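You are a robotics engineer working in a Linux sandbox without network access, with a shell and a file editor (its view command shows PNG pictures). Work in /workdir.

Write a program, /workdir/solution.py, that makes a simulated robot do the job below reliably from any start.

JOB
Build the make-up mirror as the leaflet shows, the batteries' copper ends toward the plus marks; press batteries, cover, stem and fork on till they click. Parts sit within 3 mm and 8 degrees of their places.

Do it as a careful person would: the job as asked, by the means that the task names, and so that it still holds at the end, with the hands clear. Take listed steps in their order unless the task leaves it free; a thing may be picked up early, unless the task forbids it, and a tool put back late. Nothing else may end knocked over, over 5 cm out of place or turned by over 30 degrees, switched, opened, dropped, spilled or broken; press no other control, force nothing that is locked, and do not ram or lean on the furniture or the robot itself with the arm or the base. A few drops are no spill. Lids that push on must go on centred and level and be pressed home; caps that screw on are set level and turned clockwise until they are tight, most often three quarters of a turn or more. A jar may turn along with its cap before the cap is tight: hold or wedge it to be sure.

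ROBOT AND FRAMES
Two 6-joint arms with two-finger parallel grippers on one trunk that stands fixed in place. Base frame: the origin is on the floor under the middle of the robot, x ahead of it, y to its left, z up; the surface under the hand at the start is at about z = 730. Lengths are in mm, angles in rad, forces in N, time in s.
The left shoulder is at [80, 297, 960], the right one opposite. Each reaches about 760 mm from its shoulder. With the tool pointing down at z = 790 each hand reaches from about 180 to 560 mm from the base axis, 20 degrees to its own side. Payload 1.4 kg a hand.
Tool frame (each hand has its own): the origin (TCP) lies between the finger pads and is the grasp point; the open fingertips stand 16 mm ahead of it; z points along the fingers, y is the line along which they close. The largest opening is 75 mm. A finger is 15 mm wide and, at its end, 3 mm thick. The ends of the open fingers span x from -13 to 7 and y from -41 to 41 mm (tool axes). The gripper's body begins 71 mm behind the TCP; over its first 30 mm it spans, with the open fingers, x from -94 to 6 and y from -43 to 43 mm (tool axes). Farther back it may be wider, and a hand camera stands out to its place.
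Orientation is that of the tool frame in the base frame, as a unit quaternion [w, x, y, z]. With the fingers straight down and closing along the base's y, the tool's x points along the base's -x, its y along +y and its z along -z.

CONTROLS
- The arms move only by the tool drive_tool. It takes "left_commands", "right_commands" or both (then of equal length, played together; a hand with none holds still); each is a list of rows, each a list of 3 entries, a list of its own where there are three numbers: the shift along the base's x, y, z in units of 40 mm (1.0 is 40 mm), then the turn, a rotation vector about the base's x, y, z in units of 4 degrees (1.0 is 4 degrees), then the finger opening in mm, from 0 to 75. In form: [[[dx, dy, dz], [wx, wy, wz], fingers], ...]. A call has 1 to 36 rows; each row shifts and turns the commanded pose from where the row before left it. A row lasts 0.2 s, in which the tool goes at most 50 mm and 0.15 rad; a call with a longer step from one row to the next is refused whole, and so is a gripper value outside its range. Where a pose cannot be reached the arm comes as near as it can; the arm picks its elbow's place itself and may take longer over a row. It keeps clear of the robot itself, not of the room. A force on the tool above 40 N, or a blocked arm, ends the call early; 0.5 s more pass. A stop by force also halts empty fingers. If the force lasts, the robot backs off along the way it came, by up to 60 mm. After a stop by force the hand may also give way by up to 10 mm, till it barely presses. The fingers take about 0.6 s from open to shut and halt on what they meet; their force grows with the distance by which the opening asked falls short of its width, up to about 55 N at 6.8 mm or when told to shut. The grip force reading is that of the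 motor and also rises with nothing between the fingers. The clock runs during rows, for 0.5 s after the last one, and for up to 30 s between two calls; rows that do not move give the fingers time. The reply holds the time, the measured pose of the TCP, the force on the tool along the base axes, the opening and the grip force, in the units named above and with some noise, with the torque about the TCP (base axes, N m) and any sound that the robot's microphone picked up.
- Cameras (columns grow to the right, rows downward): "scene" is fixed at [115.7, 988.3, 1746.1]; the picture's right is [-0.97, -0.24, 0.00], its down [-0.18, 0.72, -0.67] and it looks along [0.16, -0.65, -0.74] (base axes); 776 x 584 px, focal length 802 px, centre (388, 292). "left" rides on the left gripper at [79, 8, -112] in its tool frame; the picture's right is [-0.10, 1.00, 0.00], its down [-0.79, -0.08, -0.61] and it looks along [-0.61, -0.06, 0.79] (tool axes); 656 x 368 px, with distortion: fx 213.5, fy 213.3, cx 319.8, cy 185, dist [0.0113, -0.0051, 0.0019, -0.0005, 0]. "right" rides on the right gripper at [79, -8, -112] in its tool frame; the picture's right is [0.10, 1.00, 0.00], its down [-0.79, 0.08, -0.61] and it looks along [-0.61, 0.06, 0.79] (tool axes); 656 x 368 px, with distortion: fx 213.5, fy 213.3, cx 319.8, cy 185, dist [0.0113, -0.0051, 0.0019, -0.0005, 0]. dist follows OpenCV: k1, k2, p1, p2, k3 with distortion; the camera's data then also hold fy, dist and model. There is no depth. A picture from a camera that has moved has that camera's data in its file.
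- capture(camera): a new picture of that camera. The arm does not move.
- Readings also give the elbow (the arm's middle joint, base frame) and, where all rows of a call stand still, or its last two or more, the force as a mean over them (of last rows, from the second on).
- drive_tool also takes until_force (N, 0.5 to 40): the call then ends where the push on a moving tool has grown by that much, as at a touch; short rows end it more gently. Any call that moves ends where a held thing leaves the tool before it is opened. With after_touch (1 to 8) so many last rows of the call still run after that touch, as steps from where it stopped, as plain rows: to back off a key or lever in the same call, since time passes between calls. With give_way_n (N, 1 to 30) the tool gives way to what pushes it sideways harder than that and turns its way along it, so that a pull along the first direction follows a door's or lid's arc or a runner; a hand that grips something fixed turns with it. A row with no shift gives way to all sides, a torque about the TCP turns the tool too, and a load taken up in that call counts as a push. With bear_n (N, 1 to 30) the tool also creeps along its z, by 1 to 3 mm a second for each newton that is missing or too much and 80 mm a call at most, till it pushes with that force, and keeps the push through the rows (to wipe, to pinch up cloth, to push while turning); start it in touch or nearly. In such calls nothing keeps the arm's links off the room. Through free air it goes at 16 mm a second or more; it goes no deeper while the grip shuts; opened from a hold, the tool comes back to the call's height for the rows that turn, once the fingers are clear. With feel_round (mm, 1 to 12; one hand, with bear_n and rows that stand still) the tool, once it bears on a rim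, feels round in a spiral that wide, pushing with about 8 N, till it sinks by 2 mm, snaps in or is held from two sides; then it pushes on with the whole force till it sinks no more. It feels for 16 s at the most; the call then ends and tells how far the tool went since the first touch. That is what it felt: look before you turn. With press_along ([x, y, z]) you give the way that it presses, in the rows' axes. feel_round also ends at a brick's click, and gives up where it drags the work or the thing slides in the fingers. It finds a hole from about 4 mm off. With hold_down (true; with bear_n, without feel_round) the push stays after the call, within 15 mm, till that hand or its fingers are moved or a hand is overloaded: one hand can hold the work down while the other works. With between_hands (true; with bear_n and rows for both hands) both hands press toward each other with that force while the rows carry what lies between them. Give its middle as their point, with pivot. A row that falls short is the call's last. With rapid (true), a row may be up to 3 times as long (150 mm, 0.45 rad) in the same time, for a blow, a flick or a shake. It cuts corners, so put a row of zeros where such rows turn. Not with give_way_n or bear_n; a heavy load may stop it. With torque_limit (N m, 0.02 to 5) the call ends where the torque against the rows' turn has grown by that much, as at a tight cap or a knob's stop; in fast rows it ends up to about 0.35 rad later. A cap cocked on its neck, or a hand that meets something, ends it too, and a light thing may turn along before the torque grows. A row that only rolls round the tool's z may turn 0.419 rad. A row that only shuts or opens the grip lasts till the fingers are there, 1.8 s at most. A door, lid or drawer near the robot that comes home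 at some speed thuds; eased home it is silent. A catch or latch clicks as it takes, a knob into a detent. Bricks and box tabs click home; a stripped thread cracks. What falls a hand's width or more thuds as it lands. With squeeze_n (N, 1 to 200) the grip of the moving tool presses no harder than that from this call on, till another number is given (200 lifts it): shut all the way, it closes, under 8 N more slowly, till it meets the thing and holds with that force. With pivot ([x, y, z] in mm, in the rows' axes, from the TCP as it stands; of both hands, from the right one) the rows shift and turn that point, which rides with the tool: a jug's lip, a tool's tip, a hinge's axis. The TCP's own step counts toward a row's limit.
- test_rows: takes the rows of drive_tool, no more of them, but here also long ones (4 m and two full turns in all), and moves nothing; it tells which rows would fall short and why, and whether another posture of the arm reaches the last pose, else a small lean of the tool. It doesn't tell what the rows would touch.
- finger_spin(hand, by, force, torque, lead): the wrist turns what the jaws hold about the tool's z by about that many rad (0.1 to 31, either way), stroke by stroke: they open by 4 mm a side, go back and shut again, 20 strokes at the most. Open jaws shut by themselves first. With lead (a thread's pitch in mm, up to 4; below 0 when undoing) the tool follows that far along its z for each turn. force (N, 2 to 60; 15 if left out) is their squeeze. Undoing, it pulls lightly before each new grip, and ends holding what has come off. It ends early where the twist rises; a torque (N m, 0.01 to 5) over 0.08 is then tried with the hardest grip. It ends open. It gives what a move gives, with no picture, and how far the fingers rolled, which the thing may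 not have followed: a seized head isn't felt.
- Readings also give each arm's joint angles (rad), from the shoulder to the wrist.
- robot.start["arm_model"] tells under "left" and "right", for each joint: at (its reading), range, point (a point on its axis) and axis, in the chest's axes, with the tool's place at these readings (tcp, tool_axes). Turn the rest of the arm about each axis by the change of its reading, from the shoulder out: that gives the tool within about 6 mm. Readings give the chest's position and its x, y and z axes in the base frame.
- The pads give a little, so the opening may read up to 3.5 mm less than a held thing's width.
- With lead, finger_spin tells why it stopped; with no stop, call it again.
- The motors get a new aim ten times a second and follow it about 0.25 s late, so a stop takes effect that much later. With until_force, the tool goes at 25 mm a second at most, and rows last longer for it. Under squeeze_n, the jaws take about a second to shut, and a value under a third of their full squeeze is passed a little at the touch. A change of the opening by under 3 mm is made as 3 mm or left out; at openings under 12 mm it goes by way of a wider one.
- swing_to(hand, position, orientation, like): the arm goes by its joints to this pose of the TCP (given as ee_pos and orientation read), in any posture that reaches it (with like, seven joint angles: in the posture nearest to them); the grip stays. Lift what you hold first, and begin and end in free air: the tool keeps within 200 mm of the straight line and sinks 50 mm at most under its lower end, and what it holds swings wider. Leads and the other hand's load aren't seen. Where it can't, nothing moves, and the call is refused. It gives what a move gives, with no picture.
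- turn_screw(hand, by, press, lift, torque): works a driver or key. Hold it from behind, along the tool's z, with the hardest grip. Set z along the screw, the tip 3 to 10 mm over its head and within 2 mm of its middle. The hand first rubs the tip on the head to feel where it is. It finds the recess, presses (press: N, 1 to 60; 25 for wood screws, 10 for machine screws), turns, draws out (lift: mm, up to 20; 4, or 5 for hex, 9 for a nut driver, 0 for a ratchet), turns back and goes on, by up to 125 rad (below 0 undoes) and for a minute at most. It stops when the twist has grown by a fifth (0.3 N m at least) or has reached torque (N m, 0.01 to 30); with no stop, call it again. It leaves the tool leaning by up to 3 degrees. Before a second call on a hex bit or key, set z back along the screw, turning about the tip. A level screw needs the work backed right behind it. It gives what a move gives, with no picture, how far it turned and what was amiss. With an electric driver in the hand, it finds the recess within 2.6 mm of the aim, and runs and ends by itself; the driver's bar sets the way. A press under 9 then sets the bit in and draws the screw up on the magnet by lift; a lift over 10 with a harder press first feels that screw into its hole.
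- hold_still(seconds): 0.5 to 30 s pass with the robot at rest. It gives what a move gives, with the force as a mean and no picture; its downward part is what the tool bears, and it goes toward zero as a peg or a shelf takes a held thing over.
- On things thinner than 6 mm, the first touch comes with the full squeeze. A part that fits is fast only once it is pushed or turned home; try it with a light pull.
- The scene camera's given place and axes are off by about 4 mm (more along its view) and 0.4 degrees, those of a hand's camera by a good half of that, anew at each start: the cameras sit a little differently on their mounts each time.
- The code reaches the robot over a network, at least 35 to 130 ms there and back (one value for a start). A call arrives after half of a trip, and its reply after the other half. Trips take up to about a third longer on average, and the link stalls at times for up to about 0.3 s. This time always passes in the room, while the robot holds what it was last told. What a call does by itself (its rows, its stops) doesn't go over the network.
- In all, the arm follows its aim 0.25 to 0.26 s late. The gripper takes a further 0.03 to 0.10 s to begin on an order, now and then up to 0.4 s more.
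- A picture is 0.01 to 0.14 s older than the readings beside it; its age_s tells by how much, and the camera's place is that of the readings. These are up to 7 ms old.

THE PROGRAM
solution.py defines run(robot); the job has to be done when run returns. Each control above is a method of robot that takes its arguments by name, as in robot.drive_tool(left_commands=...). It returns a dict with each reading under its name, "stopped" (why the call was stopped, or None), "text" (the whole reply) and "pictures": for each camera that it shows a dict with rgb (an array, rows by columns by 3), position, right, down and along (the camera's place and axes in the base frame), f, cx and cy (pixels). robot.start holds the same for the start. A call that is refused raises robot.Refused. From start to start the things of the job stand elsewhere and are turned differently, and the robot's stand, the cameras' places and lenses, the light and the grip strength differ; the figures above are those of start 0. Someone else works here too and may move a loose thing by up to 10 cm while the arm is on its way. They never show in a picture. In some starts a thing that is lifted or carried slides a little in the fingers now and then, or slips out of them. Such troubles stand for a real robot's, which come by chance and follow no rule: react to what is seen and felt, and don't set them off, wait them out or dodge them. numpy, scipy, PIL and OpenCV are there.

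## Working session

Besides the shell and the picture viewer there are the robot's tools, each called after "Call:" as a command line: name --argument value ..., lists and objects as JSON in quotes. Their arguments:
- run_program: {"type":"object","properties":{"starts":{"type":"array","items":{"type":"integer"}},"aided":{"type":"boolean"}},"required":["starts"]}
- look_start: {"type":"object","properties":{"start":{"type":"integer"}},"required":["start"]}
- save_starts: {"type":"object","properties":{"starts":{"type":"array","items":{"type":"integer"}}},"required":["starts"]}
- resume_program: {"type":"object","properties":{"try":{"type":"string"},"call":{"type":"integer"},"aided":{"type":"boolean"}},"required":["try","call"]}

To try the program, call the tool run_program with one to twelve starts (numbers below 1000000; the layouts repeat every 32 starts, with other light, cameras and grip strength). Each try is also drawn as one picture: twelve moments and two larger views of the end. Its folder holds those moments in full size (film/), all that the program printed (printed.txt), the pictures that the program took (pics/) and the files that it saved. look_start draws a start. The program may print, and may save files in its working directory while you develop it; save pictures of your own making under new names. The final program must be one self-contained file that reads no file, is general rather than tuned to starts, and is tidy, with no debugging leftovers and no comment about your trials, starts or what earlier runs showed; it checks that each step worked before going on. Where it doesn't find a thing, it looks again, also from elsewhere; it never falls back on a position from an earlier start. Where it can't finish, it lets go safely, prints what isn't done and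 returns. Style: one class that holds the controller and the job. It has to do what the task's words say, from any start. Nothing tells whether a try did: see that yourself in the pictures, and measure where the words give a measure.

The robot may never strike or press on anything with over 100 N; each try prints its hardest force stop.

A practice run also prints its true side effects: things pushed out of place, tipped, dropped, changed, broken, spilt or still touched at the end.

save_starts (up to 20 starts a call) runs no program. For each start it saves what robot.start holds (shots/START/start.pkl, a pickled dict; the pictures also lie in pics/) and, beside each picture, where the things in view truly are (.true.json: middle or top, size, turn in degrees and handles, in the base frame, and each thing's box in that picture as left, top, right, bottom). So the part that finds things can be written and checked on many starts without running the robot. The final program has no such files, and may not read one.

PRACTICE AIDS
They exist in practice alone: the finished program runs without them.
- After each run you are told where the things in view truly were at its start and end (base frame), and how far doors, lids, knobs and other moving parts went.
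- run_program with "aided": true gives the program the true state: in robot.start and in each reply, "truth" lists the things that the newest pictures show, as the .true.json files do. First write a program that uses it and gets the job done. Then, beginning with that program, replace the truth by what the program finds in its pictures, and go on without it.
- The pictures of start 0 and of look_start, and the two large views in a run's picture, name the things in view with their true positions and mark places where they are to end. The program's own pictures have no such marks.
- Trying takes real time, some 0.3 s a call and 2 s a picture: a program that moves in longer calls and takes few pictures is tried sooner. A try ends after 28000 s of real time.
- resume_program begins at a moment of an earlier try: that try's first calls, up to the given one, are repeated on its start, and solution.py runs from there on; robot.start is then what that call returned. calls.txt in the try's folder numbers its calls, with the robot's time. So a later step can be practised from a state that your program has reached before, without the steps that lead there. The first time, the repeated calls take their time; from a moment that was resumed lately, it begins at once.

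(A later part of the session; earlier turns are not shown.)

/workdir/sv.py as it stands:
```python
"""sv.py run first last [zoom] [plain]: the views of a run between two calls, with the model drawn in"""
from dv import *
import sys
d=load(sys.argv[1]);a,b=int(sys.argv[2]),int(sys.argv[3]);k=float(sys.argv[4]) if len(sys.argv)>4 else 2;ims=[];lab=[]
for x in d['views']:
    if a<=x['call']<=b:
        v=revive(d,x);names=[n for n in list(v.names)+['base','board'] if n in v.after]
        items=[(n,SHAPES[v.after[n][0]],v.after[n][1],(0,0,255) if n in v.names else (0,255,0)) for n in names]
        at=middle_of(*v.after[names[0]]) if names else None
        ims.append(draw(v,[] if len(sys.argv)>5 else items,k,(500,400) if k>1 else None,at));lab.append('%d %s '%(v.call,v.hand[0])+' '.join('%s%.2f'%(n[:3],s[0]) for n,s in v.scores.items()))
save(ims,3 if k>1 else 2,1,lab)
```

```bash
cd /workdir; head -c 5200 runs/023_start34/printed.txt; python3 sv.py 023 140 180 2
```

```text
# 37 stock t=70
first battery left cost 2.1 True 14.0
   gap 12.7 of 14.0 [-2.2 -0.6  1.7  0.1 -0.  -0.5]
  W 0.25
# 48 hover first battery t=99
   peck [0 0] [-0.2 -0.5 17.6 -0.3 -0.2  0.1] -> [ 1.8 -0.3  2.2  0.1  0.1 -0.4]
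   board 0.64/80 base 0.52/327 first 0.38/31 [ 0.8 -0.3  2.6 -0.   0.  -0.4]
   TEXT 54 ['heard: snap'] None
  snap True [-0.5  0.  -1.5  0.1  0.2 -0.4] [-0.5, -0.6, 3.9]
   board 0.67/87 base 0.55/362 first 0.54/61 [-0.7 -0.1 -1.3  0.1  0.7 -0.4]
# 58 done first battery t=111
second battery left cost 1.0 True 14.0
   gap 12.8 of 14.0 [-0.7 -0.1  1.1  0.1 -0.3  0.3]
  W 0.46
# 69 hover second battery t=131
   peck [0 0] [-1.1 -0.3 18.7 -0.   0.1  0.2] -> [ 1.2  0.3  4.3  0.3 -0.5  0.3]
   board 0.68/82 base 0.56/338 secon 0.47/37 [ 1.1  0.4  4.3  0.3 -0.7  0.5]
   TEXT 76 ['heard: snap'] None
  snap True [ 0.4  0.4 -1.9 -0.  -0.6  0.6] [-0.6, -0.2, 5.3]
   board 0.65/93 base 0.53/427 secon 0.51/56 [ 0.8 -0.1 -1.5 -0.  -1.   0.1]
# 80 done second battery t=144
cover left cost 2.4 True 55.0
   gap 54.9 of 55.0 [-0.4  0.1  0.4  0.4  0.2 -0.1]
  W 0.31
# 93 hover cover t=165
   peck [0 0] [ 0.7  0.4 23.5  0.1 -0.2  0. ] -> [ 0.2 -0.5  2.4 -0.2  0.4 -0.1]
   board 0.67/66 base 0.64/190 cover 0.58/92 [-0.6 -0.5  2.2 -0.2  0.2 -0. ]
   TEXT 101 ['heard: snap'] None
  snap True [ 0.5 -0.9  0.8 -0.   0.2 -0.3] [0.4, -0.4, 6.2]
   board 0.66/64 base 0.69/270 cover 0.50/121 [-0.  -0.2  0.6 -0.3  0.2 -0.1]
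# 105 done cover t=180
dish right cost 0.2 True 57.0
   gap 55.2 of 57.0 [ 0.   0.3 -0.1 -0.1  0.  -0.1]
  W 0.33
# 117 hover dish t=204
   peck [0 0] [ 2.5  0.4 11.5 -0.2 -0.5 -0.1] -> [ 0.7 -0.1  1.2 -0.  -0.2  0. ]
   board 0.72/101 base 0.68/305 dish 0.53/141 [ 1.   0.2  1.2 -0.1 -0.2 -0. ]
   board 0.72/116 base 0.71/321 dish 0.61/146 [0.8 0.2 1.2 0.1 0.1 0. ]
# 125 done dish t=213
stem left cost 2.2 True 18.0
   gap 16.9 of 18.0 [ 0.7 -0.  -1.2  0.7 -0.3 -0.7]
  W 1.02
# 138 hover stem t=246
   peck [0 0] [ 0.3 -1.  21.8  0.1  0.  -0.1] -> [ 5.4  2.8 17.6  0.3 -3.2  0.3]
   board 0.62/116 base 0.86/124 stem 0.36/121 [ 6.1  1.8 17.4  0.2 -3.5  0.3]
   peck [0 0] [ 1.3  0.3 23.3  0.4 -0.5 -0. ] -> [ 3.8  1.9 16.6  0.1 -2.7  0.4]
   board 0.62/114 base 0.84/130 stem 0.37/120 [ 4.2  1.8 16.8  0.1 -3.   0.5]
   peck [0 0] [-0.5 -1.  23.1  0.3 -0.6  0.1] -> [ 3.2 -0.9 15.7 -0.8 -2.2  0.6]
   board 0.61/114 base 0.84/129 stem 0.37/118 [ 2.1 -1.2 15.7 -0.8 -1.1  0.7]
   peck [0 0] [ 1.7  0.7 23.7  0.4 -0.5  0.3] -> [ 1.1 -1.1  2.7  0.2 -0.5  0.2]
   board 0.62/107 base 0.80/156 stem 0.36/119 [ 0.3  0.   2.7  0.4 -0.   0.4]
   TEXT 155 ['heard: snap'] None
  snap True [-0.5  0.8  1.5  0.1 -0.4  0.7] [-1.2, 3.9, 6.3]
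   board 0.63/115 base 0.83/138 stem 0.35/149 [ 0.5  0.2  1.5  0.  -0.7  0.7]
# 159 done stem t=271
fork left cost 2.6 True 10.0
   gap 9.4 of 10.0 [ 1.3 -1.1  1.8 -0.  -0.3 -0.4]
  W 0.94
# 173 hover fork t=299
   peck [0 0] [ 1.   1.6 24.9  0.5 -0.3  0.3] -> [ 2.8  4.9 10.9  1.6 -1.2  0.5]
   board 0.00/0 base 0.00/0 fork 0.37/372 [ 2.7  4.4 10.8  1.6 -1.2 -0.1]
   peck [0 0] [ 0.5  3.5 26.5  0.6 -0.6  0.4] -> [ 3.1  5.6 11.2  2.  -1.1  0.7]
   board 0.00/0 base 0.00/0 fork 0.34/372 [ 3.   5.4 11.1  2.  -1.1  0.4]
   peck [0 0] [ 4.   2.7 26.8  0.8 -0.9  0.2] -> [ 4.6  6.5 12.7  2.1 -1.3  0.5]
   board 0.00/0 base 0.00/0 fork 0.38/372 [ 4.6  6.4 12.6  2.  -1.3  0.2]
   peck [0 0] [ 2.2  2.9 27.4  0.7 -0.8  0.3] -> [ 4.2  6.2 12.1  1.9 -1.4  0.4]
   board 0.00/0 base 0.00/0 fork 0.38/359 [ 4.2  6.1 12.   1.7 -1.4  0.2]
   peck [0 0] [ 2.5  3.  28.2  0.6 -0.9  0.3] -> [ 2.8  5.9 11.1  1.7 -0.6  0.3]
   board 0.00/0 base 0.00/0 fork 0.40/295 [ 2.8  5.9 11.1  1.7 -0.6  0.2]
   peck [0 0] [ 2.5  2.9 26.7  0.8 -0.6  0.2] -> [ 3.3  6.3 11.5  1.8 -1.5  0.7]
   board 0.00/0 base 0.00/0 fork 0.40/295 [ 3.3  6.3 11.5  1.7 -1.5  0.6]
   peck [0 0] [ 1.   2.6 27.3  0.6 -0.4  0.3] -> [ 2.8  5.8 10.8  1.6 -1.3  0.5]
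   board 0.00/0 base 0.00/0 fork 0.39/295 [ 2.8  5.8 10.7  1.6 -1.3  0.4]
   peck [0 0] [ 2.7  3.6 27.4  0.7 -0.9  0.4] -> [ 3.1  7.2 11.   1.8 -0.8  0.3]
   board 0.00/0 base 0.00/0 fork 0.39/294 [ 3.1  7.2 11.   1.8 -0.9  0.2]
   TEXT 202 ["left hand out of reach, approached as far as the arm can: row 1 (row 1: the arm would meet the robot's body; short by 14.0 mm and 0.07 rad)"] None
   TEXT 203 ["left hand out of reach, approached as far as the arm can: row 1 (row 1: the arm would meet the robot's body; short by 19.0 mm and 0.087 rad)"] None
   TEXT 204 ["left hand out of reach, approached as far as the arm can: row 1 (row 1: the arm would meet the robot's body; short by 24.0 mm and 0.105 rad)"] None
  snap False [46.9 82.6  3.5 13.1 -5.8  7.4] [-2.6, 5.9, -4.6]
   TEXT 207 ['left hand out of reach, approached as far as the arm can: row 3 (row 3: joint 4 at its end (1 is at the shoulder); short by 22.0 mm and 0.122 rad)'] None
   board 0.00/0 base 0.00/0 fork 0.03/177 [46.9 82.6  3.5 13.1 -5.8  7.4]
# 208 done fork t=340
mirror right cost 0.7 True 14.0
   gap 13.7 of 14.0 [ 0.8  0.6  0.6 -0.4  0.4  0.2]
  W 1.47
# 227 hover mirror t=380
   peck [0 0] [-3.7 -7.5 31.1 -0.4 -0.1 -0.1] -> [-0.2 -1.3 -0.7 -0.4 -0.1 -0.2]
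   board 0.73/124 base 0.02/137 mirro 0.49/73 [-0.4 -1.3 -0.8 -0
```

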